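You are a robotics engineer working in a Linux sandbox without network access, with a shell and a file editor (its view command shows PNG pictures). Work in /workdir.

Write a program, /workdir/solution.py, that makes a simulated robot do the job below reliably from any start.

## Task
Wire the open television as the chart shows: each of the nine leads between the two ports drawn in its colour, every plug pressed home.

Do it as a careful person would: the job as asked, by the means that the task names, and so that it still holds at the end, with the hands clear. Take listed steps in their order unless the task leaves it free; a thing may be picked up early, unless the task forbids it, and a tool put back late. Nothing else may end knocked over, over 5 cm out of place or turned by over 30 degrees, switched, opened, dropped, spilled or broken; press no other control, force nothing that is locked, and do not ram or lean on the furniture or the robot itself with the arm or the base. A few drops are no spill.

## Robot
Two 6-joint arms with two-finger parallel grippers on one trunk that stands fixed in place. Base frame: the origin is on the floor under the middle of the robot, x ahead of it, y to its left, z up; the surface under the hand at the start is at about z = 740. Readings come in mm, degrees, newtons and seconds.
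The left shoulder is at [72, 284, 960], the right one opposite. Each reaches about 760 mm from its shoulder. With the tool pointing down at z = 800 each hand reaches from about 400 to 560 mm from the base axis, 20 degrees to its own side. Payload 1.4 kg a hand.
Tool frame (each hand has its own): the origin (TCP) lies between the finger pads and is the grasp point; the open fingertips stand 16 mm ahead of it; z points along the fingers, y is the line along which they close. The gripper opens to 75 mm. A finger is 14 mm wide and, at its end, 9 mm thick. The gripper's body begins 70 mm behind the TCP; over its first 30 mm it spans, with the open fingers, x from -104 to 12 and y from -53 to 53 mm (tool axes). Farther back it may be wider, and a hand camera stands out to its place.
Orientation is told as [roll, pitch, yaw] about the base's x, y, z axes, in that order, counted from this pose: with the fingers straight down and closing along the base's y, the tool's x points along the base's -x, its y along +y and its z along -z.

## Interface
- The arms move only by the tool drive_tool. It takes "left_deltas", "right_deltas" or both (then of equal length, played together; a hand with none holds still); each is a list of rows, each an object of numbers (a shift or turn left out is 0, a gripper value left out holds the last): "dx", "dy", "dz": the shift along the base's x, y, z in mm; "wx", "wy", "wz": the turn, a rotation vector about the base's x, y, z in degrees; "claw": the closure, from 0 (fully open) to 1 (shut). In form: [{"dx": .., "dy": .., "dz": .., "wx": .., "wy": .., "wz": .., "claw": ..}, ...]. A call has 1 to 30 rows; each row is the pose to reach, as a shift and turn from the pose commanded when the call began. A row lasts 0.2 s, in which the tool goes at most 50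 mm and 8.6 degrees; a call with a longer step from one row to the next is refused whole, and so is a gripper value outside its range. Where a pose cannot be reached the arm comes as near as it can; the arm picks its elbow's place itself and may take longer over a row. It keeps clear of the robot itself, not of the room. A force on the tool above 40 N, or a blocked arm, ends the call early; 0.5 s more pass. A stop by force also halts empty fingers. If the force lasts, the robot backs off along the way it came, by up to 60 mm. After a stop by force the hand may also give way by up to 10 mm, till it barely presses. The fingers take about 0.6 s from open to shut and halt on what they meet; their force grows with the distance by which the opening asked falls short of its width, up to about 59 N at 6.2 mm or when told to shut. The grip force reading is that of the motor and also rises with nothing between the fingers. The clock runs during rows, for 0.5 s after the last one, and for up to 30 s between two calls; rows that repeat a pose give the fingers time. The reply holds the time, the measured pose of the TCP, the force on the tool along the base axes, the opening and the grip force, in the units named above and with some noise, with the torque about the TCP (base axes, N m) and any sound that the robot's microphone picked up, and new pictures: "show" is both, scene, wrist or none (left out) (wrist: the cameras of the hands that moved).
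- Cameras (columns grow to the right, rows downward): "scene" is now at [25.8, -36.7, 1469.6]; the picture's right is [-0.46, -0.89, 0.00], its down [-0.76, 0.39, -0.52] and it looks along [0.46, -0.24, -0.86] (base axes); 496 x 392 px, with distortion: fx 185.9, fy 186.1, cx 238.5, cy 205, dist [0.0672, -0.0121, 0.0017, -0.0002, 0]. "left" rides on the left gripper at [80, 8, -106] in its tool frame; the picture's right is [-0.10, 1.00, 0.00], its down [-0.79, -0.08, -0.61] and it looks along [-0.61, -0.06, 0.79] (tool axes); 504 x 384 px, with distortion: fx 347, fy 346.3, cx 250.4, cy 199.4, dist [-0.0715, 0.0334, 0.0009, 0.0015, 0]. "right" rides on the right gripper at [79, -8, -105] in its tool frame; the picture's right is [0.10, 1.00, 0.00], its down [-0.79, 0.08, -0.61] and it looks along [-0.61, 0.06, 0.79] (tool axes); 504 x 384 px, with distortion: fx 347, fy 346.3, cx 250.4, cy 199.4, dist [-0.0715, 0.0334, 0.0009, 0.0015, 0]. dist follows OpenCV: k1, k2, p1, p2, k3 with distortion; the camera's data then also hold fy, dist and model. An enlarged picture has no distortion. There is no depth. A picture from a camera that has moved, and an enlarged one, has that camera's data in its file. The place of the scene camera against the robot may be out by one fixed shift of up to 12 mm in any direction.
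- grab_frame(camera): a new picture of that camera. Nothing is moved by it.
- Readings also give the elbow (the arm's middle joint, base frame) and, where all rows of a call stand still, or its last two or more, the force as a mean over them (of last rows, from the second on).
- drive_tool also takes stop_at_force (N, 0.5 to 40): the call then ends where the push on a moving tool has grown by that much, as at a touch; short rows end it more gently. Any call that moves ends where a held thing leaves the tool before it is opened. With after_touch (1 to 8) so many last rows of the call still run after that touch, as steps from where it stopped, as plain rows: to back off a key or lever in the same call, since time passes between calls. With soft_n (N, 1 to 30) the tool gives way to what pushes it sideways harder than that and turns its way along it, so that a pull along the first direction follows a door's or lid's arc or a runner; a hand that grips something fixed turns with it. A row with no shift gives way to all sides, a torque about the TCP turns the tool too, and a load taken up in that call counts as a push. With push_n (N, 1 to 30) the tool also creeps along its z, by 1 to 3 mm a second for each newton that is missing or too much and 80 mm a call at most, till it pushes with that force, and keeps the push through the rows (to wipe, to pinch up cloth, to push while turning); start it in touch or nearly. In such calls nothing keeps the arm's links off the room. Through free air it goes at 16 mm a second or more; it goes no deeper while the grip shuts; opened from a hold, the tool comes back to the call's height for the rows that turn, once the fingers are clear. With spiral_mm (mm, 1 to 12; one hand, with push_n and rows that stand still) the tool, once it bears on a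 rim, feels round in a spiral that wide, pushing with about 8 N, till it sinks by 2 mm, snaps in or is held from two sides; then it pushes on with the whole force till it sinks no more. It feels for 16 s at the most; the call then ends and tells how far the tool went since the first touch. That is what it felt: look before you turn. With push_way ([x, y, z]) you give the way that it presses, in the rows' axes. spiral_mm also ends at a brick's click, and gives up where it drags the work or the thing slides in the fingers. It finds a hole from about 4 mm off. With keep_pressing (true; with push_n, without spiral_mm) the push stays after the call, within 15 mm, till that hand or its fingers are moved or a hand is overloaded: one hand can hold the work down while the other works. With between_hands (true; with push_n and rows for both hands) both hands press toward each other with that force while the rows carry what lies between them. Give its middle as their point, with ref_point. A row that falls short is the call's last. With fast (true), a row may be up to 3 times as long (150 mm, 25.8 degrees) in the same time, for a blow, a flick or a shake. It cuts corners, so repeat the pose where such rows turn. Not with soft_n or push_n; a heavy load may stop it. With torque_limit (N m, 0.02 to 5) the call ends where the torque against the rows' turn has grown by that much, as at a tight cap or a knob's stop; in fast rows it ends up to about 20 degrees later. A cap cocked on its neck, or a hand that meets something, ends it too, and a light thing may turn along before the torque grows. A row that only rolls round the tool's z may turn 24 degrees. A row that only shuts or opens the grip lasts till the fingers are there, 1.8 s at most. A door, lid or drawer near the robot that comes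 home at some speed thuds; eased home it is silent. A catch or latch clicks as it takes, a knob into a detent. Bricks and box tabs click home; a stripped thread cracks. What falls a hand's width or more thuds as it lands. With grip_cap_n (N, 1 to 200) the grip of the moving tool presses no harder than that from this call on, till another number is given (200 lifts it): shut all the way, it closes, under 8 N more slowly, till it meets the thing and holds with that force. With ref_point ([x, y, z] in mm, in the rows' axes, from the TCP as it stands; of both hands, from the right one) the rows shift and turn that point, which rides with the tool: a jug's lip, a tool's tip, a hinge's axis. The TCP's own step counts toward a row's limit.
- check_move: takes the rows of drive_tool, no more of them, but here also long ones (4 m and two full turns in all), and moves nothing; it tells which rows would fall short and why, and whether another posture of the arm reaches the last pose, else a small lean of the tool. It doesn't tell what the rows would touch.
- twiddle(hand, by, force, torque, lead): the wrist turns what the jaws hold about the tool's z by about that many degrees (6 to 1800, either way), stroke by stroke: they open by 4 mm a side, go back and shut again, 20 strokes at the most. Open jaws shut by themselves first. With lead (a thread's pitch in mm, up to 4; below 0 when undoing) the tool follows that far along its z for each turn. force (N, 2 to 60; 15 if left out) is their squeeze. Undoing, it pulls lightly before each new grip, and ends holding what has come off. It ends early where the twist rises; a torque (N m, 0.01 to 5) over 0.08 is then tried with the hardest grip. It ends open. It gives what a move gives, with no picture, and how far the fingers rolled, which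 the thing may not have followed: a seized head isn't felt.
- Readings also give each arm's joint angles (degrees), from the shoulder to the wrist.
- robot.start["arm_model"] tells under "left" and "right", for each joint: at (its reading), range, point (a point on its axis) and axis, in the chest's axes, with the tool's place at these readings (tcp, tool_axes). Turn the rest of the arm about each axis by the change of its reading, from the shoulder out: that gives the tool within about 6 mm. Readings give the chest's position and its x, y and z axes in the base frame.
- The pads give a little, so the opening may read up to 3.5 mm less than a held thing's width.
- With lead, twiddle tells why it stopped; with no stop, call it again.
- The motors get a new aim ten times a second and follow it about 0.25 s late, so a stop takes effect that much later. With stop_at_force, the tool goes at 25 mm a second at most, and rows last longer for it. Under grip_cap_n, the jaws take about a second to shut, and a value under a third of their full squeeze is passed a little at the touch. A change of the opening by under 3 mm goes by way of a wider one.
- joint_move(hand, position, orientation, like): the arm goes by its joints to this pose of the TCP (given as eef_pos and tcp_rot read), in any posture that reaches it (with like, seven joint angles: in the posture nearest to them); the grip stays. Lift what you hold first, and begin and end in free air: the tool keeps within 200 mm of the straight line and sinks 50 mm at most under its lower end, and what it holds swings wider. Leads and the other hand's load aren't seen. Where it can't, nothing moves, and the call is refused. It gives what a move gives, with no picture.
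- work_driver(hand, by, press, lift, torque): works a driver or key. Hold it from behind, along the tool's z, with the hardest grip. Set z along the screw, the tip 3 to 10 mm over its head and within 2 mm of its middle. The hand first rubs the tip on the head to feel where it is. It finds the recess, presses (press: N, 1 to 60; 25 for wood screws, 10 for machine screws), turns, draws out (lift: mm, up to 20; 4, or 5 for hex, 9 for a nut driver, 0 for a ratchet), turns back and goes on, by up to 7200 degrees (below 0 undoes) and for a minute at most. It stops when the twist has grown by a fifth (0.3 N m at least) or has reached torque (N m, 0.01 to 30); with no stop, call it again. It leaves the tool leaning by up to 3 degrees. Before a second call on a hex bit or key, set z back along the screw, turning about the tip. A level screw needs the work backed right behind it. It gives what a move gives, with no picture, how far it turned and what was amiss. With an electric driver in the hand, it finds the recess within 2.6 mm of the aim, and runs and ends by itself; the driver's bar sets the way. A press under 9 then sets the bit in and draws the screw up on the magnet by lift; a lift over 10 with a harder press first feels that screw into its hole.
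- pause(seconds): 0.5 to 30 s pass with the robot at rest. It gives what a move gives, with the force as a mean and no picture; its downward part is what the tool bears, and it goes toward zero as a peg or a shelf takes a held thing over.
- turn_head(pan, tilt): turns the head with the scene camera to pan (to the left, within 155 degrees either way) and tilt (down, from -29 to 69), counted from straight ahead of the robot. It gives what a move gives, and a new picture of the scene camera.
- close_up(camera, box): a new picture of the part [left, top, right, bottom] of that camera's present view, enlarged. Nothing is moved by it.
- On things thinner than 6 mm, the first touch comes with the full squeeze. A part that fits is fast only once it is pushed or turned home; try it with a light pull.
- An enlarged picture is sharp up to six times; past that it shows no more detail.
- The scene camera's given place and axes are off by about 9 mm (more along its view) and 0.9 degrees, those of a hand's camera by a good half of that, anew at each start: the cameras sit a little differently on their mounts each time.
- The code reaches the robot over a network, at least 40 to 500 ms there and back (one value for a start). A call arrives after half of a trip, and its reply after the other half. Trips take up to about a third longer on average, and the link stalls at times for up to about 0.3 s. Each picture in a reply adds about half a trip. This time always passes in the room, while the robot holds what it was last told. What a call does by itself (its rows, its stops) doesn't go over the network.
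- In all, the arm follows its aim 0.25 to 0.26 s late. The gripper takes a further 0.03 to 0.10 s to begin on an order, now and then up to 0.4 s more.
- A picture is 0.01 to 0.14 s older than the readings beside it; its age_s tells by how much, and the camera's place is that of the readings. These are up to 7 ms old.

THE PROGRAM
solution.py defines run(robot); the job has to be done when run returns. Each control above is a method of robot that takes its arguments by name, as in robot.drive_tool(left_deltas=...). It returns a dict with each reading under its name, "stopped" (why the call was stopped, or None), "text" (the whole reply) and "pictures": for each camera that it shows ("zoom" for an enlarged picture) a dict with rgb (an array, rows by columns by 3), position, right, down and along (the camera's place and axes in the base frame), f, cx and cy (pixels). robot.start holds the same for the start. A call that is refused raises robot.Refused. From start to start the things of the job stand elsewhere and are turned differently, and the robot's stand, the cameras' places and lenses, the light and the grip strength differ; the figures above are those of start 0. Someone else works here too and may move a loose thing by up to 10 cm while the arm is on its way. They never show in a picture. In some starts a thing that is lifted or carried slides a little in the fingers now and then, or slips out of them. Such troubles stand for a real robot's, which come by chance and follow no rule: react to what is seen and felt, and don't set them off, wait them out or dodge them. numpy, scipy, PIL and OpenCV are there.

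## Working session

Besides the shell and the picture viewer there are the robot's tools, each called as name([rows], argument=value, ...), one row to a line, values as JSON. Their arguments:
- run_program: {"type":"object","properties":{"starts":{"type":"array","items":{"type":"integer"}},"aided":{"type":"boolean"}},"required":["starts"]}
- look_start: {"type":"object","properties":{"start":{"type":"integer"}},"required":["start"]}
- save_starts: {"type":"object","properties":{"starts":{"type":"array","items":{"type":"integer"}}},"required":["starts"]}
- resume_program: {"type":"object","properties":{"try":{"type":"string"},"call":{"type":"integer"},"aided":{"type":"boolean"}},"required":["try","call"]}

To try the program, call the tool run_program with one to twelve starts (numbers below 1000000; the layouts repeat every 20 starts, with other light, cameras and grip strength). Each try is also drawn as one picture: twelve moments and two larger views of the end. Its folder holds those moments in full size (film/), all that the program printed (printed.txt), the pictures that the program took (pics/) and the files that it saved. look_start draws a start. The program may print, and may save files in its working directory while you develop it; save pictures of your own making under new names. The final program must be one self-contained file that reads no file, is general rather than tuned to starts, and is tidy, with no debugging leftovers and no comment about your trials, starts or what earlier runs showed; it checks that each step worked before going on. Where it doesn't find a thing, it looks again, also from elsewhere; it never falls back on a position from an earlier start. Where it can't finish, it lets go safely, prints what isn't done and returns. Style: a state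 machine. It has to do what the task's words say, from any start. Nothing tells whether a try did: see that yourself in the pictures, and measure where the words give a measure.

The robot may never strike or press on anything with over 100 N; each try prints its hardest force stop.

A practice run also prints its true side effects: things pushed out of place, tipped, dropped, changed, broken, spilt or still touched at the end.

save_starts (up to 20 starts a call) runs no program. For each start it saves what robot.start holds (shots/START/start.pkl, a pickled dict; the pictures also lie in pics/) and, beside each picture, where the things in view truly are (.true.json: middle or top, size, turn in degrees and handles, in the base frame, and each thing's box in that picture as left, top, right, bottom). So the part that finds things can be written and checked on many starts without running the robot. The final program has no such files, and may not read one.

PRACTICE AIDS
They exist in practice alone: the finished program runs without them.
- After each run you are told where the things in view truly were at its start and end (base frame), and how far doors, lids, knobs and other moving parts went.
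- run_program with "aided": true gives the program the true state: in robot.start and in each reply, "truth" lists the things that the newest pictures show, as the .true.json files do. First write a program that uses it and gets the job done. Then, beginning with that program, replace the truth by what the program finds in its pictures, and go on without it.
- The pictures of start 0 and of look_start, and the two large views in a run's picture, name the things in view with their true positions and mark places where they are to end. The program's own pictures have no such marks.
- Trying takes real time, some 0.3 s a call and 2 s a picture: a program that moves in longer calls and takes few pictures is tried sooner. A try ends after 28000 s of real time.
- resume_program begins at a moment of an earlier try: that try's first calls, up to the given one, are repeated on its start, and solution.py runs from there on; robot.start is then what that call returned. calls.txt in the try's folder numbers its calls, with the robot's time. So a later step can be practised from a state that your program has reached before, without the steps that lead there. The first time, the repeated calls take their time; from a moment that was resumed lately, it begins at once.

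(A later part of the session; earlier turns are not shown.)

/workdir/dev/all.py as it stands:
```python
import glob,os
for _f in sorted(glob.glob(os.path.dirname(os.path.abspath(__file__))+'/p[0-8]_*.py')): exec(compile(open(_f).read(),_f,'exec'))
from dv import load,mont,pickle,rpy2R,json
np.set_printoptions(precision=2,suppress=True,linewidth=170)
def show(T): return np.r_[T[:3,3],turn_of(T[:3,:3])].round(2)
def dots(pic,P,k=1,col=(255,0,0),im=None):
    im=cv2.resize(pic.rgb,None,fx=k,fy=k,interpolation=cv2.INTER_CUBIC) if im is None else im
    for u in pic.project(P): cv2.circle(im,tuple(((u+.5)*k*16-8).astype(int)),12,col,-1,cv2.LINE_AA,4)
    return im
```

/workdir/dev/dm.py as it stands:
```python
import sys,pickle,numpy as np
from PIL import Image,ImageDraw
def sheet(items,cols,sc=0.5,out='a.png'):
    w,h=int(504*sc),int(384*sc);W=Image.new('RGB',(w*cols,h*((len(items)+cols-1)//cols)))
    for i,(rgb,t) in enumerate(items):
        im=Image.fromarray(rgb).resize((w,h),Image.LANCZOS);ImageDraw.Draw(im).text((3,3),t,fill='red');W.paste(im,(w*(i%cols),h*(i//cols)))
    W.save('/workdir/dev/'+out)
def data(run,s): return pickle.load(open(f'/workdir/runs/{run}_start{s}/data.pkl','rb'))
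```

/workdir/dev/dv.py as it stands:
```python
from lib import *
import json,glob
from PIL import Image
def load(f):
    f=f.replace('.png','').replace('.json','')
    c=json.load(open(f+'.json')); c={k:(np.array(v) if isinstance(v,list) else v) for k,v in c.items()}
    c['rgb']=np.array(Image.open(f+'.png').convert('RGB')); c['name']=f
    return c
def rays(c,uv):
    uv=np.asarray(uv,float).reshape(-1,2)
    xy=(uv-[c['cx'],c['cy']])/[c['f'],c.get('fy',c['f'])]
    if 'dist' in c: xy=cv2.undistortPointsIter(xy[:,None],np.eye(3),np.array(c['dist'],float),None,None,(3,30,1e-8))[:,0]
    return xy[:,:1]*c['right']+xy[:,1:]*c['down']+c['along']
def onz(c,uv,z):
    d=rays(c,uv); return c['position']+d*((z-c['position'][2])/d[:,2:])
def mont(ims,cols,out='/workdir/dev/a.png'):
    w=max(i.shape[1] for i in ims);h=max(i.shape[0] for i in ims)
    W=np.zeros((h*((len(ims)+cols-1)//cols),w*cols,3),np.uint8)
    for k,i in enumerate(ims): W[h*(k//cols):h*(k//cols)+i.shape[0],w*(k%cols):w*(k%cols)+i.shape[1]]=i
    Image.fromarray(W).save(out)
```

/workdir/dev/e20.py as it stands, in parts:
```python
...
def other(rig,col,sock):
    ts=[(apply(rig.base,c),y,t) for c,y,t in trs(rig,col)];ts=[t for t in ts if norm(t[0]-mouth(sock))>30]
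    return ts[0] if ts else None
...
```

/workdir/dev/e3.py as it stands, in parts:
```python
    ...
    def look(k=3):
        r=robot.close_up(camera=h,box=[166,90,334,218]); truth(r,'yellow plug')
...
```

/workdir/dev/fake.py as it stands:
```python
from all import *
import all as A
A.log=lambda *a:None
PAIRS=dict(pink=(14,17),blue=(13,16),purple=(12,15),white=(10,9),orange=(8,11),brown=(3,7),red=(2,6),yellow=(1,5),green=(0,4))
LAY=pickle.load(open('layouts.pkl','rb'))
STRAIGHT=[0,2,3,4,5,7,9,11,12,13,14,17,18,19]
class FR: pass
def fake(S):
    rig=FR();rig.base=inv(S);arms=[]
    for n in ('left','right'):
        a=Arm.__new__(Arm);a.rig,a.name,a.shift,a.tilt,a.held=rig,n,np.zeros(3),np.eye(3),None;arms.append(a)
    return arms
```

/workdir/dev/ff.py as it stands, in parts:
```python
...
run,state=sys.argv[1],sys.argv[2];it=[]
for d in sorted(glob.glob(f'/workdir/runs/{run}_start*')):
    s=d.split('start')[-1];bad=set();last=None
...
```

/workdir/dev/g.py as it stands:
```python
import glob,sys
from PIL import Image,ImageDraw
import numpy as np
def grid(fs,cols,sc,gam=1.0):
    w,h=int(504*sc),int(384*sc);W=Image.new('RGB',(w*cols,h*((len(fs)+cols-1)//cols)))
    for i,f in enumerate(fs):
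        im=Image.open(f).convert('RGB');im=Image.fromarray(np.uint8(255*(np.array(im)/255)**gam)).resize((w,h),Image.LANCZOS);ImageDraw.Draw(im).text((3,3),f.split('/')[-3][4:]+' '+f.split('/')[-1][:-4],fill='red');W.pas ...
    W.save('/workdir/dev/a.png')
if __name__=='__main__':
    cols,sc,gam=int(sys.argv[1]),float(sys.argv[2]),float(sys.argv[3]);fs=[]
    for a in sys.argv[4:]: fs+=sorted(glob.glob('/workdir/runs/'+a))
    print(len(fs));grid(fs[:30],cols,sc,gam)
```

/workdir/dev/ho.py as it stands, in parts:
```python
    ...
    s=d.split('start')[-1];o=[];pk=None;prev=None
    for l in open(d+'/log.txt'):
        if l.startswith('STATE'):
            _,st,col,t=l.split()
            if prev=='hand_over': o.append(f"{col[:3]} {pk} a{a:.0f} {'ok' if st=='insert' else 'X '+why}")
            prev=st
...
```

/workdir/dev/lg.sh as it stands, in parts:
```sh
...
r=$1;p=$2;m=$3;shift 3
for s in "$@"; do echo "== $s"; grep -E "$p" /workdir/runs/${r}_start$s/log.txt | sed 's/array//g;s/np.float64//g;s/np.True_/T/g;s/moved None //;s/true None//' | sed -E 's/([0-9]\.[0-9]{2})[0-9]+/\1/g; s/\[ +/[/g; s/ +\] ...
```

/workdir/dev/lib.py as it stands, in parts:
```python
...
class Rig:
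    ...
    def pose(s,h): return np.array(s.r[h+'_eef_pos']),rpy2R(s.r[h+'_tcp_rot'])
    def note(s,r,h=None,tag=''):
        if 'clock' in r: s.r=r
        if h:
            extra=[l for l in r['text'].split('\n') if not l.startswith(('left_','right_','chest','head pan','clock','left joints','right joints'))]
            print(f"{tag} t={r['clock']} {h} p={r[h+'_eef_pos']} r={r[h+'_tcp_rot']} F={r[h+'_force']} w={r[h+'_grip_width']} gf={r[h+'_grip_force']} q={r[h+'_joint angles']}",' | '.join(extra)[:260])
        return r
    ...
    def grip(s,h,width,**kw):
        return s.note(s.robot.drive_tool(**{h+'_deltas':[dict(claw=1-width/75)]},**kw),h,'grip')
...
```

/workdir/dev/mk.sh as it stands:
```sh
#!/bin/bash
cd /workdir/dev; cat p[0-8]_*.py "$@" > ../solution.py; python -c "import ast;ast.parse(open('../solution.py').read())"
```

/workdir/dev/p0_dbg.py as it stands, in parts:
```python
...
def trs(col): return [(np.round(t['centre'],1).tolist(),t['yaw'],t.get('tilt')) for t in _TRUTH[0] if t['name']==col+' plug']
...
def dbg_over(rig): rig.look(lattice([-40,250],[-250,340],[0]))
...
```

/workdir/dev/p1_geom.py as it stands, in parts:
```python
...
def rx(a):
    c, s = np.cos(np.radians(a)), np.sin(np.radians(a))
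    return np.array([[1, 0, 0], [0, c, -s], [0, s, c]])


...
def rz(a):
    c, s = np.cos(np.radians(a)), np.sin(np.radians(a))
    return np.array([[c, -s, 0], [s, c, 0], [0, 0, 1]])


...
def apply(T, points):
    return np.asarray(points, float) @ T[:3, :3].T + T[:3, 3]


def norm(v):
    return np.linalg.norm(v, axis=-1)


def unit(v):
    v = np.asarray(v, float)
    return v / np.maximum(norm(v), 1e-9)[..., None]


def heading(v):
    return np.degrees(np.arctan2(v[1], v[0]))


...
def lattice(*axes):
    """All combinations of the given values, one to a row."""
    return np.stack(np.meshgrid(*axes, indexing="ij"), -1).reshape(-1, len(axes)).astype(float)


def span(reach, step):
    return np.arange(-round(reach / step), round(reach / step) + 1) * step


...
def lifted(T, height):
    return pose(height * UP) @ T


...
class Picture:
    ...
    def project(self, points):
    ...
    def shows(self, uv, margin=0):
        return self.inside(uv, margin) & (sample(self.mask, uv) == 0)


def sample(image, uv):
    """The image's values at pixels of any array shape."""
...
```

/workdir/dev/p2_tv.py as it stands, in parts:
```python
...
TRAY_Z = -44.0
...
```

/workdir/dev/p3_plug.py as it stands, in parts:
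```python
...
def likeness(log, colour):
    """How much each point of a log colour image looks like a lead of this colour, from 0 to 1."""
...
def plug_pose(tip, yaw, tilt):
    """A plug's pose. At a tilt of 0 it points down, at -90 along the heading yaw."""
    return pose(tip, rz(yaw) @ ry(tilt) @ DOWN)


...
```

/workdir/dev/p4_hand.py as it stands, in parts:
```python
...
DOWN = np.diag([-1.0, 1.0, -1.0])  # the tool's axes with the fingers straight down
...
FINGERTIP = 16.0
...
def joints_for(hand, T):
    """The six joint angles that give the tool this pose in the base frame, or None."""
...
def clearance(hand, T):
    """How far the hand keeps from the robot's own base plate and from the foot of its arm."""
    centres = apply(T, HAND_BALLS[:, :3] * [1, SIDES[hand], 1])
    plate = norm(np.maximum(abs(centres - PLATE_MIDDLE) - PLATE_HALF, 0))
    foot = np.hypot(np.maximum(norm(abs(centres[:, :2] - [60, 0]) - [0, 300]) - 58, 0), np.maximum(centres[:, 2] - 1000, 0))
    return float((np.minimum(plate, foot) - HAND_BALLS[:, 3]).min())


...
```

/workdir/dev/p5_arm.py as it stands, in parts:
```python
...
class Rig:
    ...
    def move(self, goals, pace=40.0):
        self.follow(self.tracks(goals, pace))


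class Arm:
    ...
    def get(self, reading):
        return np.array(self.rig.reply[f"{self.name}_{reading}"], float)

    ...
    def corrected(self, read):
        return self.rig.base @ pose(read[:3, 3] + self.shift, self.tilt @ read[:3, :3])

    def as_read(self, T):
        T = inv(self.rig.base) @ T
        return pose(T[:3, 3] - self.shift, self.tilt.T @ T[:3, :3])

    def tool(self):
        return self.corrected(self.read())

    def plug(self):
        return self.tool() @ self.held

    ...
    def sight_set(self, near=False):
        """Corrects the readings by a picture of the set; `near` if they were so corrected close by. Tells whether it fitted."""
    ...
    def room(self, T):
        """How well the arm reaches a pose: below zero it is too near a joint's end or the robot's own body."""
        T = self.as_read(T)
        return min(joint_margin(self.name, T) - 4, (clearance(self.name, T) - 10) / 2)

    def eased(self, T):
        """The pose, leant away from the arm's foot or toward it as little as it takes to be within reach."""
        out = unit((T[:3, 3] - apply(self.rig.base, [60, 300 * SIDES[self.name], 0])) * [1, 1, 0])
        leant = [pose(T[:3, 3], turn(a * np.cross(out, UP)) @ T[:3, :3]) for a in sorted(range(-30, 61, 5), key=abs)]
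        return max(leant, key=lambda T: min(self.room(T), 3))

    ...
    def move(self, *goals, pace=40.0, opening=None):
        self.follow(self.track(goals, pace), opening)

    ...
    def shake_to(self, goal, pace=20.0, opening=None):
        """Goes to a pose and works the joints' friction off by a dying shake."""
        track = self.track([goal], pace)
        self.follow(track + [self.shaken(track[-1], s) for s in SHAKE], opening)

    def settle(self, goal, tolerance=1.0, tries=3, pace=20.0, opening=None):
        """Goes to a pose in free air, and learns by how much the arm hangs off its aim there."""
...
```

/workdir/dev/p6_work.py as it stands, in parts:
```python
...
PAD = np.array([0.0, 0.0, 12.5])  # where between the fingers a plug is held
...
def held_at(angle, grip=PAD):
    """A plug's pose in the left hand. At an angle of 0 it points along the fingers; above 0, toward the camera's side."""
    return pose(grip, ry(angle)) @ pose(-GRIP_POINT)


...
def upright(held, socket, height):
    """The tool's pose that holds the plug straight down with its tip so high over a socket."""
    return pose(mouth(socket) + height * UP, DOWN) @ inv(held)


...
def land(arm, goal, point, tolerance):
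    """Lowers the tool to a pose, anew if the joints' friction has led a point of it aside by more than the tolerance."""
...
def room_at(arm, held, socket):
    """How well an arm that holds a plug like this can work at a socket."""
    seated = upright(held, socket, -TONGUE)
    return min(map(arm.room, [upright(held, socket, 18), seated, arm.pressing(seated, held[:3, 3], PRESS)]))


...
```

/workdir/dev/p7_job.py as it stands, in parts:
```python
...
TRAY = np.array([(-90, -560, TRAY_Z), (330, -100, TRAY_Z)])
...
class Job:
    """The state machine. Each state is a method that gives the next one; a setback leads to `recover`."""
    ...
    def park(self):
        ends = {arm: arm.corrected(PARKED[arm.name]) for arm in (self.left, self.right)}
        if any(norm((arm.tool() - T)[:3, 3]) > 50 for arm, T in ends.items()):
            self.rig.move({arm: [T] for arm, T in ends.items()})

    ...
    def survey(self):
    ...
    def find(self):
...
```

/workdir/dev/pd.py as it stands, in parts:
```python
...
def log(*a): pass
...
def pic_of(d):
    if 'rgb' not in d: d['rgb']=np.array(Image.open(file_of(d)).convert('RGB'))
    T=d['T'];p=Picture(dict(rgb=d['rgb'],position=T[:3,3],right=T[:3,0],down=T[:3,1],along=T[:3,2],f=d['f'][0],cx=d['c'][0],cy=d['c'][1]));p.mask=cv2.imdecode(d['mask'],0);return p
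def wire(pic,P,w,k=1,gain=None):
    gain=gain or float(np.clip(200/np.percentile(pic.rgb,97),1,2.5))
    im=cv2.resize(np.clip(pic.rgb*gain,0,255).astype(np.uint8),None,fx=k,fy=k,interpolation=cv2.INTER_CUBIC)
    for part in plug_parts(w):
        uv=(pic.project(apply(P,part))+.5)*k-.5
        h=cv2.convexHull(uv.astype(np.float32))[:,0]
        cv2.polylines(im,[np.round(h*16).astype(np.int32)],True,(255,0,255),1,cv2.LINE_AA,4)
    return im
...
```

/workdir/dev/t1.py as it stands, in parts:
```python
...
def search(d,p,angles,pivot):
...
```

View /workdir/dev/a.png

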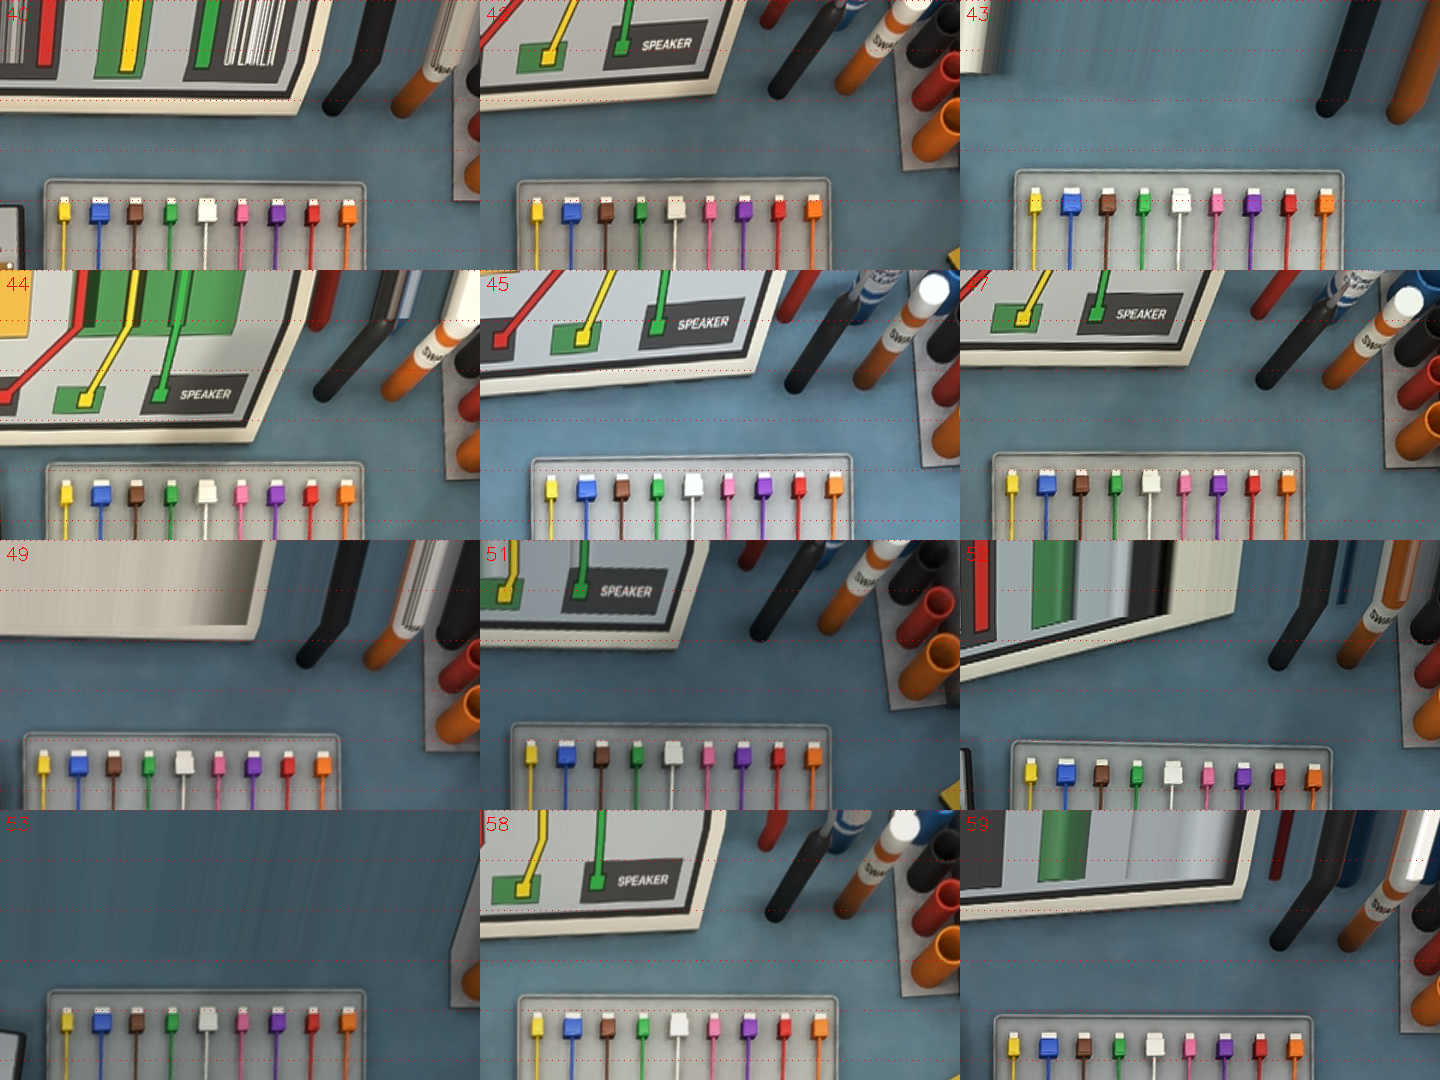

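```bash
cd /workdir/dev; cat > x2.py <<'E'
def run(robot):
    job=Job(robot);job.survey();rig=job.rig;arm=job.right
    job.lead=[l for l in job.leads if l.colour=='red'][0]
    job.find();plug,other=job.plugs
    arm.move(arm.eased(pose([100, -150, 200], DOWN)), arm.eased(pose([80, -70, 150], DOWN)), opening=70)
    arm.sight_set()
    def leads(): print([(t['name'][:3],t['centre']) for t in _TRUTH[0] if t['name'].endswith('lead')][:3],trs('red'))
    # cable grip on red
    near=other if other[0,3]<plug[0,3] else plug;far=plug if near is other else other
    yaw=heading(far[:3,3]-near[:3,3]);mid=near[:3,3]+unit(far[:3,3]-near[:3,3])*90
    G=plug_pose(mid*[1,1,0]+[0,0,TRAY_Z+FINGERTIP],yaw,0)
    print('room',arm.room(G),arm.room(pose([-45,0,0])@G))
    arm.move(arm.eased(lifted(G,130)),lifted(G,40),opening=22)
    pic=arm.look()
    grid=apply(pose(mid*[1,1,0]+[0,0,TRAY_Z+2],rz(yaw)),lattice(span(30,1),span(45,1),[0])).reshape(61,91,3)
    uv=pic.project(grid);like=(likeness(sample(pic.log,uv),'red')*pic.shows(uv)).mean(0);off=like.argmax()-45;print('off',off,like.max())
    G=pose(rz(yaw)@[0,off,0])@G
    arm.settle(lifted(G,12),1.2,2);arm.look()
    land(arm,lifted(G,-4),PAD,2);print('z',arm.tool()[2,3]-G[2,3]);print('w',arm.grip(0));arm.look()
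    T=arm.tool();back=pose(rz(yaw)@[-45,0,0])
    arm.move(lifted(T,30),pace=10);dbg_over(rig);arm.move(back@lifted(T,30),back@lifted(T,3),pace=10);print('w',arm.get('grip_width'));arm.grip(20);arm.move(back@lifted(T,100))
    rig.look(lattice(*zip(*TRAY)));leads()
    # press on the tray and drag
    G=pose(rz(yaw)@[20,17,0])@G
    arm.move(lifted(G,30),opening=0);arm.shake_to(lifted(G,0),5);print('F',arm.get('force'))
    arm.move(lifted(G,-25),pace=5);print('F',arm.get('force'),arm.tool()[:3,3]-G[:3,3])
    arm.move(pose([-50,0,-25])@G,pace=5);print('F',arm.get('force'),arm.tool()[:3,3]-G[:3,3])
    arm.move(lifted(arm.tool(),100));job.park()
    rig.look(lattice(*zip(*TRAY)));leads()
    # side views of the hand
    for T in (pose([330,-100,1050],rz(90)@rx(40)@DOWN),pose([330,-100,1050],rz(0)@rx(70)@DOWN)):
        arm.move(arm.corrected(T),opening=10);pic=rig.look(apply(arm.tool(),lattice([-120,120],[0],[-200,30])))
        pickle.dump((pic.T,pic.f,pic.c,arm.tool()),open(f'side{_N[0]}.pkl','wb'))
E
./mk.sh x2.py
```

```text
(no output)
```

run_program(starts=[44], aided=true)

```text
start 44: the program crashed; ended at 60 s after 30 calls; force stops 0; side effects: none; picture: runs/048_start44/film.png
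truly, at the start (base frame, mm): yellow lead middle [350.0, -215.0, 746.0]; yellow plug middle [237.0, -212.0, 748.0], turned -92.0 degrees; yellow plug middle [463.0, -218.0, 748.0], turned -92.0 degrees; blue lead middle [349.0, -250.0, 746.0]; blue plug middle [236.0, -247.0, 748.0], turned -92.0 degrees; blue plug middle [462.0, -253.0, 748.0], turned -92.0 degrees; brown lead middle [348.0, -285.0, 746.0]; brown plug middle [235.0, -282.0, 748.0], turned -92.0 degrees; brown plug middle [461.0, -288.0, 748.0], turned -92.0 degrees; green lead middle [347.0, -320.0, 746.0]; green plug middle [234.0, -317.0, 748.0], turned -92.0 degrees; green plug middle [460.0, -323.0, 748.0], turned -92.0 degrees; white lead middle [346.0, -355.0, 746.0]; white plug middle [233.0, -352.0, 748.0], turned -92.0 degrees; white plug middle [459.0, -358.0, 748.0], turned -92.0 degrees; pink lead middle [345.0, -390.0, 746.0]
truly, at the end (base frame, mm): yellow lead middle [348.0, -215.0, 746.0]; yellow plug middle [235.0, -211.0, 748.0], turned -92.0 degrees; yellow plug middle [461.0, -220.0, 748.0], turned -93.0 degrees; blue lead middle [347.0, -250.0, 746.0]; blue plug middle [234.0, -246.0, 748.0], turned -92.0 degrees; blue plug middle [460.0, -255.0, 748.0], turned -93.0 degrees; brown lead middle [345.0, -285.0, 746.0]; brown plug middle [232.0, -281.0, 748.0], turned -92.0 degrees; brown plug middle [458.0, -290.0, 748.0], turned -92.0 degrees; green lead middle [344.0, -320.0, 746.0]; green plug middle [231.0, -316.0, 748.0], turned -92.0 degrees; green plug middle [457.0, -325.0, 748.0], turned -92.0 degrees; white lead middle [344.0, -355.0, 746.0]; white plug middle [231.0, -351.0, 748.0], turned -91.0 degrees; white plug middle [457.0, -358.0, 748.0], turned -92.0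 degrees; pink lead middle [343.0, -390.0, 746.0]
room 20.07998816328122 5.1878855024467825
off -17 0.852459
z -1.2833478976488095
w 1.3
w 1.4
[('yel', [350.0, -214.0, 746.0]), ('blu', [349.0, -249.0, 746.0]), ('bro', [348.0, -284.0, 746.0])] []
F [0.6 0.6 0.1]
F [-2.2  1.2 14.9] [ 0.9 -0.5 -3.6]
F [ 5.   3.3 18.2] [-4.5 -4.1 -1.7]
[('yel', [348.0, -215.0, 746.0]), ('blu', [347.0, -250.0, 746.0]), ('bro', [345.0, -285.0, 746.0])] []
Traceback (most recent call last):
  File "solution.py", line 1568, in run
    arm.move(arm.corrected(T),opening=10);pic=rig.look(apply(arm.tool(),lattice([-120,120],[0],[-200,30])))
    ~~~~~~~~^^^^^^^^^^^^^^^^^^^^^^^^^^^^^
  File "solution.py", line 947, in move
    self.follow(self.track(goals, pace), opening)
    ~~~~~~~~~~~^^^^^^^^^^^^^^^^^^^^^^^^^^^^^^^^^^
  File "solution.py", line 933, in follow
    self.rig.follow({self: track}, opening)
    ~~~~~~~~~~~~~~~^^^^^^^^^^^^^^^^^^^^^^^^
  File "solution.py", line 835, in follow
    raise Setback("a pose was out of reach")
<run_path>.Setback: a pose was out of reach
```

```bash
cd /workdir/dev; ls ../runs/048_start44/pics/*.png | tail -9; python g.py 3 1.0 0.85 '048_start44/pics/01[5-9]*.png' '048_start44/pics/0[2-9]*.png'
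```

```text
../runs/048_start44/pics/007_scene.png
../runs/048_start44/pics/008_zoom.png
../runs/048_start44/pics/011_right.png
../runs/048_start44/pics/013_right.png
../runs/048_start44/pics/016_right.png
../runs/048_start44/pics/020_right.png
../runs/048_start44/pics/022_zoom.png
../runs/048_start44/pics/027_zoom.png
../runs/048_start44/pics/036_zoom.png
5
```

View /workdir/dev/a.png

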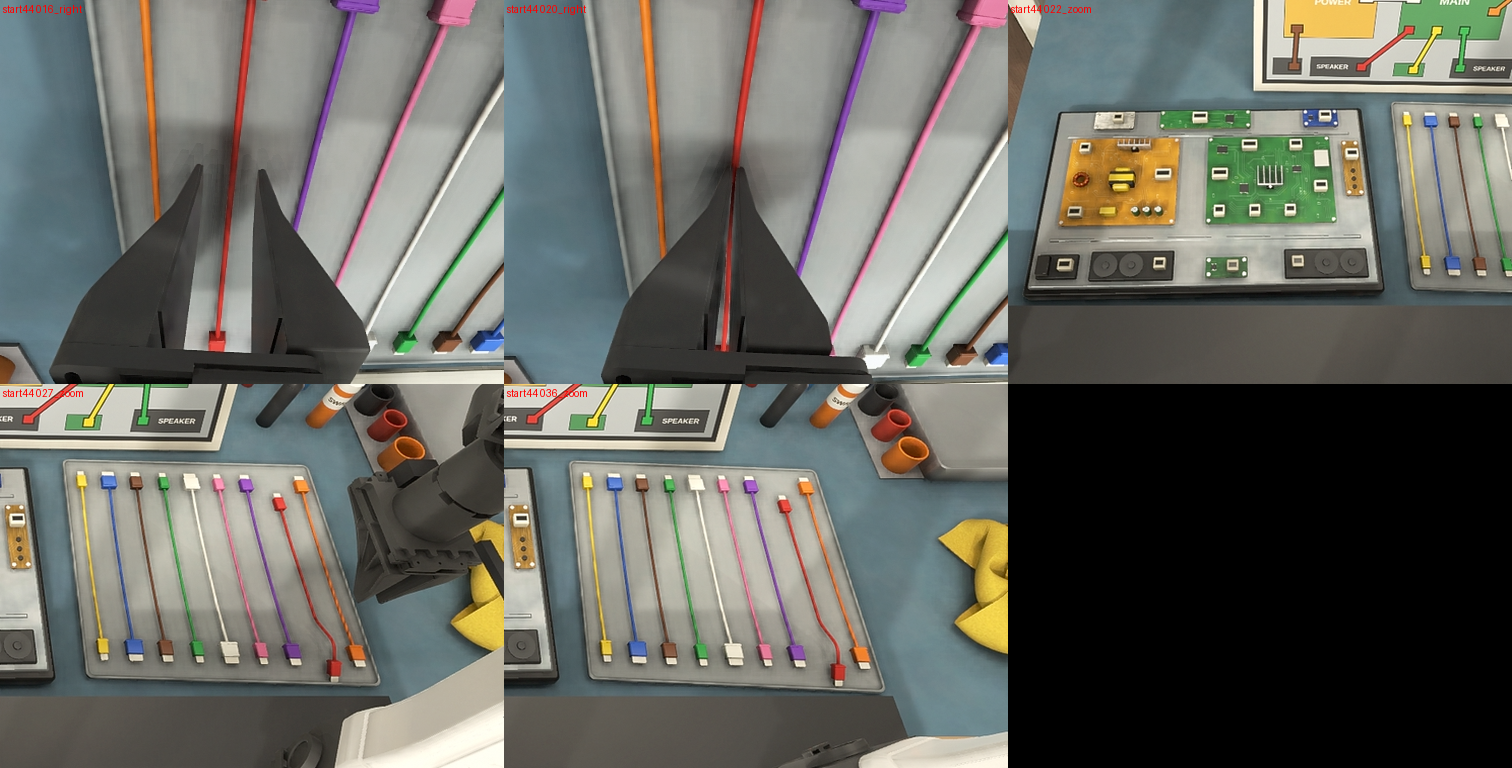

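```bash
cd /workdir/dev; cat > ho2.py <<'E'
import sys,re
from pd import *
run=sys.argv[1];it=[]
for d in sorted(glob.glob(f'/workdir/runs/{run}_start*')):
    s=d.split('start')[-1];bad=set();buf=[]
    for l in open(d+'/log.txt'):
        if l.startswith('STATE'): _,st,col,t=l.split();buf=[]
        if not l.startswith('  #'): buf.append(l.strip())
        if l.startswith('SETBACK') and st=='hand_over' and col not in bad:
            bad.add(col);print(s,col,' ; '.join(re.sub(r'\s+',' ',b).replace('true None','')[:105] for b in buf[1:]))
            ks=[re.match(r'(close|held) (\d+)',b) for b in buf];ks=[k for k in ks if k]
            for k in (ks[:2]+[ks[-1]] if len(ks)>1 else ks*3):
                r=pickle.load(open(d+f'/k{int(k[2]):04d}{k[1]}.pkl','rb'));r['dir']=d;p=pic_of(r);im=wire(p,r['P'],r['w'])
                it.append((im,f"{s} {r['n']} {col} {k[1]} {r['share']:.2f}"))
sheet(it[:30],6,0.52)
E
python ho2.py 046
```

```text
40 purple sight left 20 [ 8.8 6.6 -10.1 4.5 -0. 3.9] 0.0 ; sight left 70 [ 41.6 -73.5 -53.2 2.4 0.2 2. ] 0.57 ; sight right 20 [ 2.5 -2.6 -6.2 -0.9 -0.2 -0.6] 0.85 ; held 658 a -85.79 grip [18.7 0.3 11.1] moved [ 1.2 0. -0.6] sh 0.88 tilt 17.63  ; SETBACK hand_over its plug is out of reach
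43 pink sight left 20 [14. 29. 26.5 6.3 -2.5 -0.8] 0.45 ; sight left 70 [14. 29. 26.5 6.3 -2.5 -0.8] 0.45 ; sight left 130 [14. 29. 26.5 6.3 -2.5 -0.8] 0.45 ; sight right 20 [10.3 -7.2 -2.9 1. -0.1 -0.5] 0.94 ; held 97 a -94.7 grip [18.7 0.4 11.8] moved [-0.5 0.1 -0.3] sh 0.87 tilt 56.47  ; close 99 [227.2 155.4 90. ] tilt 50.95 hd -47.44 moved [-1.5 -2.4 -1.4 1.2 5.8 -0.7] sh 0.68  ; close 101 [226.9 156. 90.5] tilt 48.68 hd -45.82 moved [ 0.1 0.1 -0.8 0.2 2.6 0.9] sh 0.43  ; SETBACK hand_over its plug isn't where it should be
43 red sight left 20 [ 3.5 -17.1 -11.8 -2.4 0.1 -2.6] 0.74 ; sight right 20 [ 3.6 -2.3 2.1 0.7 0.5 -0.2] 0.79 ; held 793 a -94.06 grip [17.5 0.6 11.9] moved [0.9 0.6 0.3] sh 0.67 tilt 28.61  ; close 795 [43.5 85.2 88.4] tilt 27.37 hd -64.16 moved [-4. -1.6 -5.9 2.7 0.9 17.3] sh 0.48  ; SETBACK hand_over its plug isn't where it should be
44 orange sight left 20 [ 13.5 37.3 -15.4 -4.5 0. -3.9] 0.0 ; sight left 70 [ 54.8 38. -49.9 3.4 -0.7 3.8] 0.38 ; sight left 130 [ 83.7 111.6 -96.9 1. 0.4 2. ] 0.15 ; sight right 20 [ 2.3 10.3 -2.3 0.9 1.9 -0. ] 0.74 ; held 900 a -85.33 grip [21.4 0.7 14. ] moved [ 0.5 -0.2 -0.9] sh 0.86 tilt 15.47  ; close 903 [ 111.8 -138. 85.1] tilt 21.08 hd -93.23 moved [-2. -1.7 0.2 0.8 -5.6 -1.2] sh 0.9  ; close 906 [ 111.7 -139.1 84. ] tilt 21.91 hd -93.65 moved [-0.6 -0. 1.4 0.2 -0.8 0.1] sh 0.9  ; close 908 [ 111.8 -139.6 84.1] tilt 20.99 hd -93.92 moved [-0.5 0.1 0.1 0. 0.9 0.1] sh 0.92  ; close 911 [ 112.3 -139.6 84.2] tilt 21.45 hd -93.45 moved [-0.1 0.4 -0.1 -0.1 -0.5 -0.2] sh 0.95  ; held 913 a 25.95 grip [-0.5 0. 12.2] moved [0.4 0.1 0. ] sh 0.66 tilt 19.0  ; SETBACK hand_over a pose was out of reach
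45 blue sight left 20 [ 8.6 -22.4 -9.7 4.9 0.4 3.4] 0.0 ; sight left 70 [ 37.7 -1.6 -66.1 -4.6 0. -3.2] 0.28 ; sight left 130 [ 49.9 42.3 -68.2 5.1 0.2 3.6] 0.18 ; sight right 20 [ 5.8 -4.4 -12.7 -1.9 -1.1 -2. ] 0.92 ; held 305 a -102.31 grip [20.2 0.5 19.9] moved [ 1.2 0.7 -0.6] sh 0.29 tilt 49.68 true 93 ; close 308 [163. -43.2 94.3] tilt 43.31 hd -96.52 moved [ 3.1 -6.8 5.3 6.5 -18.6 4.4] sh 0.55 true 93 ; close 310 [161.1 -44. 90.5] tilt 54.12 hd -97.19 moved [ 1.8 -1.9 3.5 -0.3 -10.8 5.8] sh 0.42 true 93 ; SETBACK hand_over its plug isn't where it should be
49 purple sight left 20 [ 9.2 5.5 -10.5 4.5 0. 3.9] 0.0 ; sight left 70 [ 52.6 1.3 -41.1 3.8 -1. 2.8] 0.31 ; sight left 130 [ 89.8 -0. -95.2 0. -0.2 -1.2] 0.23 ; sight right 20 [ 0.7 -6.5 8.6 -0.9 -0.2 -0.5] 0.8 ; held 625 a -87.45 grip [19.5 0.1 14.9] moved [ 1.3 0. -0.6] sh 0.92 tilt 16.69  ; close 628 [163.1 -98.3 79.7] tilt 3.48 hd -38.26 moved [-1.9 0.8 -0.1 -2. 14.5 -2.7] sh 0.55  ; close 630 [161.9 -99.1 80.1] tilt 6.07 hd -66.83 moved [-0.8 -1.2 -0.4 0.5 -3.4 -0.7] sh 0.37  ; SETBACK hand_over its plug isn't where it should be
51 red sight left 20 [-0.3 0.2 5.4 -2.4 0.1 1.3] 0.72 ; sight right 20 [ 4.7 -2.2 10.2 -1.7 -0.3 -1.1] 0.76 ; held 569 a -85.05 grip [18.5 0.6 11. ] moved [-0. 0.1 0.5] sh 0.84 tilt 30.3  ; close 572 [43.5 89.4 77.4] tilt 31.46 hd -59.65 moved [-1.2 -2.7 -1.6 0.2 -1.2 0.4] sh 0.67  ; close 574 [43.4 87.7 76.7] tilt 25.08 hd -60.92 moved [-0.9 -0.9 1.2 0.9 6.3 1.2] sh 0.83  ; close 576 [43.1 86.9 77.8] tilt 28.35 hd -59.82 moved [-1.1 -0.6 -0.7 -0.8 -3.2 4.3] sh 0.67  ; close 578 [42.9 87.1 77.7] tilt 27.44 hd -61.63 moved [ 0.4 -0.1 -0. 0.9 0.8 -6. ] sh 0.69  ; SETBACK hand_over a move was stopped (stopped in row 1 (left hand): the force on the tool passed its limi
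51 purple sight left 20 [ 10.4 32.5 -24.8 -5.5 -0.1 -2.4] 0.0 ; sight left 70 [ 22.4 38. -52.8 5.5 0.1 2.4] 0.0 ; sight left 130 [ 38. 24.6 -85. 5.2 -0. 3. ] 0.56 ; sight right 20 [ 3.6 -8.5 6.7 -1.7 -1.2 -1.3] 0.85 ; held 736 a -86.39 grip [19.2 0.4 11.2] moved [ 0.1 -0. -0.3] sh 0.93 tilt 24.66  ; close 739 [180.1 -98. 86.7] tilt 42.41 hd -98.73 moved [ -1.6 19.4 -3.7 6.9 -17.6 -0.4] sh 0.4  ; SETBACK hand_over its plug isn't where it should be
58 blue sight left 20 [ 12.8 11.2 -14.6 -2.3 -0. -2. ] 0.0 ; sight left 70 [ 45.2 -9. -50.8 -1. 0.1 -3.6] 0.17 ; sight left 130 [ 117.9 -87.7 -120. 0.2 -1.7 -0.4] 0.15 ; sight right 20 [-9. -1.2 0.1 -0.1 -0.1 0.3] 0.83 ; held 493 a -83.6 grip [19.8 0.5 9.6] moved [ 0.5 0.2 -1.4] sh 0.85 tilt 19.09 true 23 ; close 495 [199.7 -44.6 73.3] tilt 4.13 hd -93.08 moved [-2.5 5.6 -1.8 0.5 15.1 2.8] sh 0.44 true 23 ; SETBACK hand_over its plug isn't where it should be
59 pink sight left 20 [25.5 46.3 -2.8 6.4 -0.7 0.5] 0.22 ; sight left 70 [25.6 46.9 -3.6 6.5 -0.7 0.4] 0.24 ; sight left 130 [ 13.1 -71.7 -57.6 0.4 0. -0.7] 0.25 ; sight right 20 [ 9.1 -4.3 8.6 0.6 0.1 0.6] 0.88 ; held 80 a -96.49 grip [20.3 0.2 13.6] moved [-1.8 -0. -0.3] sh 0.85 tilt 61.73  ; SETBACK hand_over its plug is out of reach
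```

View /workdir/dev/a.png

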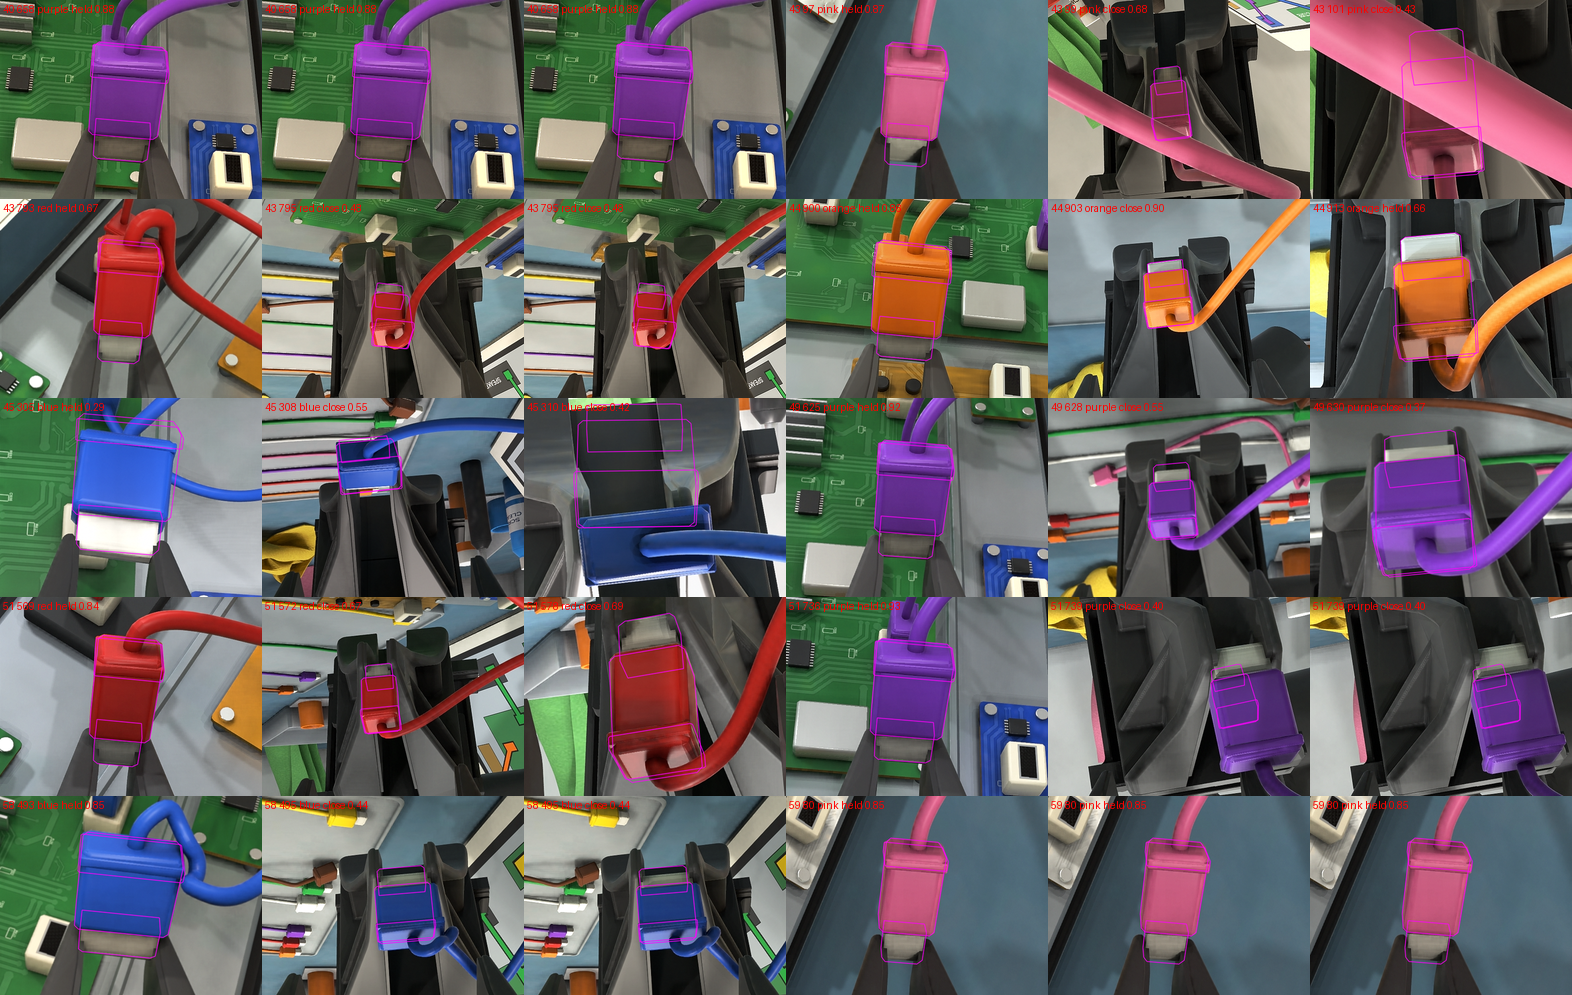

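```bash
cd /workdir/dev; python - <<'E'
import glob,re
for d in sorted(glob.glob('/workdir/runs/046_start*')):
    s=d.split('start')[-1];o=[];bad=set()
    for l in open(d+'/log.txt'):
        if l.startswith('STATE'): _,st,col,t=l.split()
        if l.startswith('SETBACK'):
            if 'left the tool' in l: o.append(f"{col[:3]}{'*' if col in bad else ''} {st} {re.search(r'(left|right) hand',l)[1][0]} t={float(t):.0f}")
            bad.add(col)
        m=re.match(r'  held (\d+) a (\S+).*moved \[(.*?)\] sh (\S+)',l)
        if m and float(m[4])>0.55:
            v=[float(x) for x in m[3].split()]
            if max(map(abs,v))>3 and col not in bad: o.append(f"[{col[:3]} {st} slid {v}]")
    print(s,' | '.join(o))
E
```

```text
40 
42 [pin insert slid [6.0, -0.1, -1.9]] | pur insert r t=2002 | yel* resume r t=2433 | gre insert r t=2700
43 [bro insert slid [9.2, -0.3, -3.9]]
44 ora* give r t=1997
45 yel* insert r t=2503
47 
49 [pin insert slid [4.6, 0.4, -1.3]]
51 
52 
53 
58 gre insert r t=2332 | gre* resume r t=2469
59 
```

```bash
cd /workdir/dev; cat all.py; python - <<'E'
from fake import *
for s in STRAIGHT:
    L,R=fake(LAY[s][0]);o=[]
    for k in (3,2,1,0,7):
        o.append(f"{k}:"+','.join(f"{room_at(L,held_at(a),k):.0f}" for a in (-15,-10,-5,0,5,10,15,20)))
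    T=L.as_read(upright(held_at(0),3,-7.5))
    print(s,' '.join(o),'|',np.round(joints_for('left',T)),round(clearance('left',T)))
E
cat ../runs/046_start*/log.txt | grep '^sight' | python -c "
import sys,re,numpy as np
R=[]
for l in sys.stdin:
    m=re.match(r'sight (\w+) (\d+) \[(.*)\] (\S+)',l);v=list(map(float,m[3].split()));R.append([m[1]=='left',int(m[2]),*v,float(m[4])])
R=np.array(R);ok=R[R[:,-1]>0.55];print(len(R),len(ok));n=np.linalg.norm(ok[:,2:5],axis=1)
print(np.percentile(n,[50,90,97,99]));np.set_printoptions(suppress=True,precision=2,linewidth=200);print(ok[np.argsort(-n)[:22]])"
```

```text
import glob,os
for _f in sorted(glob.glob(os.path.dirname(os.path.abspath(__file__))+'/p[0-8]_*.py')): exec(compile(open(_f).read(),_f,'exec'))
from dv import load,mont,pickle,rpy2R,json
np.set_printoptions(precision=2,suppress=True,linewidth=170)
def show(T): return np.r_[T[:3,3],turn_of(T[:3,:3])].round(2)
def dots(pic,P,k=1,col=(255,0,0),im=None):
    im=cv2.resize(pic.rgb,None,fx=k,fy=k,interpolation=cv2.INTER_CUBIC) if im is None else im
    for u in pic.project(P): cv2.circle(im,tuple(((u+.5)*k*16-8).astype(int)),12,col,-1,cv2.LINE_AA,4)
    return im
0 3:25,21,15,9,2,-5,-11,-17 2:25,21,18,15,12,9,6,2 1:23,19,15,11,9,6,2,-2 0:17,18,13,8,4,1,-3,-7 7:25,30,35,30,23,16,10,4 | [ 11.   6. 141.  34.  90.  15.] 30
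2 3:24,30,35,32,25,18,11,4 2:21,26,32,32,25,18,11,4 1:15,21,26,30,23,16,9,2 0:3,10,16,21,25,17,10,3 7:14,21,28,34,41,44,36,27 | [  9.  19. 123.  38.  90.  12.] 86
3 3:29,27,22,16,8,0,-7,-15 2:29,25,21,17,14,11,8,4 1:26,22,18,14,11,9,5,1 0:22,19,15,11,8,5,1,-3 7:22,28,34,38,31,23,15,7 | [ -2.   9. 137.  34.  90.  -3.] 43
4 3:21,16,11,5,-1,-7,-12,-17 2:20,17,16,14,12,9,6,2 1:16,14,12,10,8,5,2,-2 0:14,10,7,6,3,0,-3,-7 7:26,31,30,24,18,13,8,4 | [ 17.   3. 144.  33.  90.  20.] 22
5 3:26,20,15,8,1,-7,-14,-17 2:29,25,20,16,13,10,7,2 1:26,24,19,14,10,6,3,-1 0:19,23,20,14,9,3,-1,-6 7:24,30,35,32,25,18,11,4 | [  4.   6. 140.  34.  90.  11.] 28
7 3:15,12,10,7,2,-4,-9,-14 2:18,16,15,14,9,5,1,-3 1:15,13,11,9,7,4,0,-4 0:14,10,7,4,2,-1,-5,-9 7:28,30,25,20,15,11,8,4 | [ 23.   1. 146.  33.  90.  30.] 25
9 3:12,6,1,-5,-12,-17,-17,-17 2:17,17,14,12,7,2,-3,-7 1:15,14,11,9,4,0,-4,-8 0:11,10,9,8,5,2,-2,-6 7:27,32,27,22,16,12,5,-3 | [ 14.  -0. 147.  33.  90.  13.] 1
11 3:25,31,34,27,21,14,9,4 2:23,28,31,25,18,12,6,1 1:18,23,26,20,14,8,2,-3 0:7,13,19,18,11,5,-1,-7 7:16,23,29,35,42,38,30,21 | [ 12.  17. 126.  37.  90.  10.] 77
12 3:28,33,27,22,17,9,2,-6 2:27,32,26,21,16,11,7,3 1:24,28,23,17,13,8,5,1 0:19,24,21,15,10,5,1,-3 7:20,26,32,38,38,30,22,13 | [ -2.  13. 132.  35.  90.  -2.] 62
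13 3:21,15,8,2,-6,-14,-17,-17 2:20,18,17,16,10,5,-0,-5 1:16,13,11,9,4,-0,-5,-9 0:12,11,9,6,2,-2,-6,-10 7:25,31,35,29,22,15,9,4 | [  7.   4. 143.  34.  90.   0.] 15
14 3:10,4,-2,-8,-16,-17,-17,-17 2:21,19,17,16,12,7,2,-3 1:19,16,15,13,11,8,5,1 0:18,14,11,9,7,4,1,-3 7:27,32,28,23,17,10,3,-5 | [ -0.  -1. 147.  33.  90.   4.] -6
17 3:8,2,-3,-9,-17,-17,-17,-17 2:21,18,17,16,12,6,2,-3 1:19,16,14,13,10,7,4,-0 0:19,15,11,8,6,3,-0,-4 7:28,32,27,21,16,9,1,-6 | [  3.  -2. 148.  33.  90.  10.] -8
18 3:12,6,-0,-6,-14,-17,-17,-17 2:22,19,18,16,12,8,3,-2 1:21,18,16,14,12,9,5,1 0:21,17,13,10,8,5,2,-2 7:27,32,29,23,17,12,4,-3 | [ -7.  -0. 147.  33.  90.  -1.] -2
19 3:21,15,10,4,-2,-9,-15,-17 2:22,17,12,6,-1,-7,-12,-17 1:20,18,16,15,13,9,5,0 0:19,16,14,12,10,7,4,-0 7:26,31,31,24,18,13,8,4 | [-15.   2. 144.  33.  90. -12.] 20
1457 1043
[ 3.44818793 13.71947213 18.68564489 34.97626967]
[[  1.    70.    41.6  -73.5  -53.2    2.4    0.2    2.     0.57]
 [  1.   130.    38.    24.6  -85.     5.2   -0.     3.     0.56]
 [  1.    70.    36.1  -17.5  -39.8   -2.2   -0.1   -2.6    0.68]
 [  1.    70.    -9.    46.3    4.8   -1.5    0.3   -1.5    0.75]
 [  1.    20.     9.7  -44.9   -6.6    2.4    0.2    1.5    0.83]
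 [  1.    20.     9.2  -41.    -6.7    2.4    0.2    1.4    0.83]
 [  1.    20.    -8.8   41.     4.8   -1.8    0.1   -1.5    0.74]
 [  1.    20.     6.4  -37.5   -5.6    2.4    0.2    3.5    0.67]
 [  1.    20.    -6.8   34.1   13.8   -3.1   -0.7   -1.     0.66]
 [  1.    20.    -6.5   36.     7.5   -3.1   -0.7   -3.5    0.75]
 [  1.    20.    -9.5   33.8    6.7   -2.3   -0.2   -0.2    0.76]
 [  1.    20.     7.8  -32.3   -6.8    1.2    0.3    0.9    0.83]
 [  1.    20.    -9.7   31.8    5.8   -0.8   -0.2   -0.3    0.76]
 [  1.    20.     9.2  -31.4   -6.1    1.2    0.2    0.3    0.62]
 [  1.    70.    30.7   -4.   -10.3    2.6    3.7   -3.1    0.81]
 [  1.    20.     5.1  -30.1   -5.5    2.4    0.3    1.5    0.62]
 [  1.    20.    -6.9  -25.8   -5.3   -3.    -2.6    1.6    0.75]
 [  1.    70.    24.5    9.6    5.8   -0.3    1.3   -2.9    0.83]
 [  0.    20.    20.1   16.7    0.2    0.9   -3.     4.     0.95]
 [  1.    70.    24.1   -2.6   -3.3   -0.4   -0.8   -1.1    0.72]
 [  1.    20.     4.    19.3  -14.4    2.2    0.5    2.8    0.71]
 [  1.    20.   -10.6   20.5    3.1   -1.    -2.6    2.1    0.56]]
```

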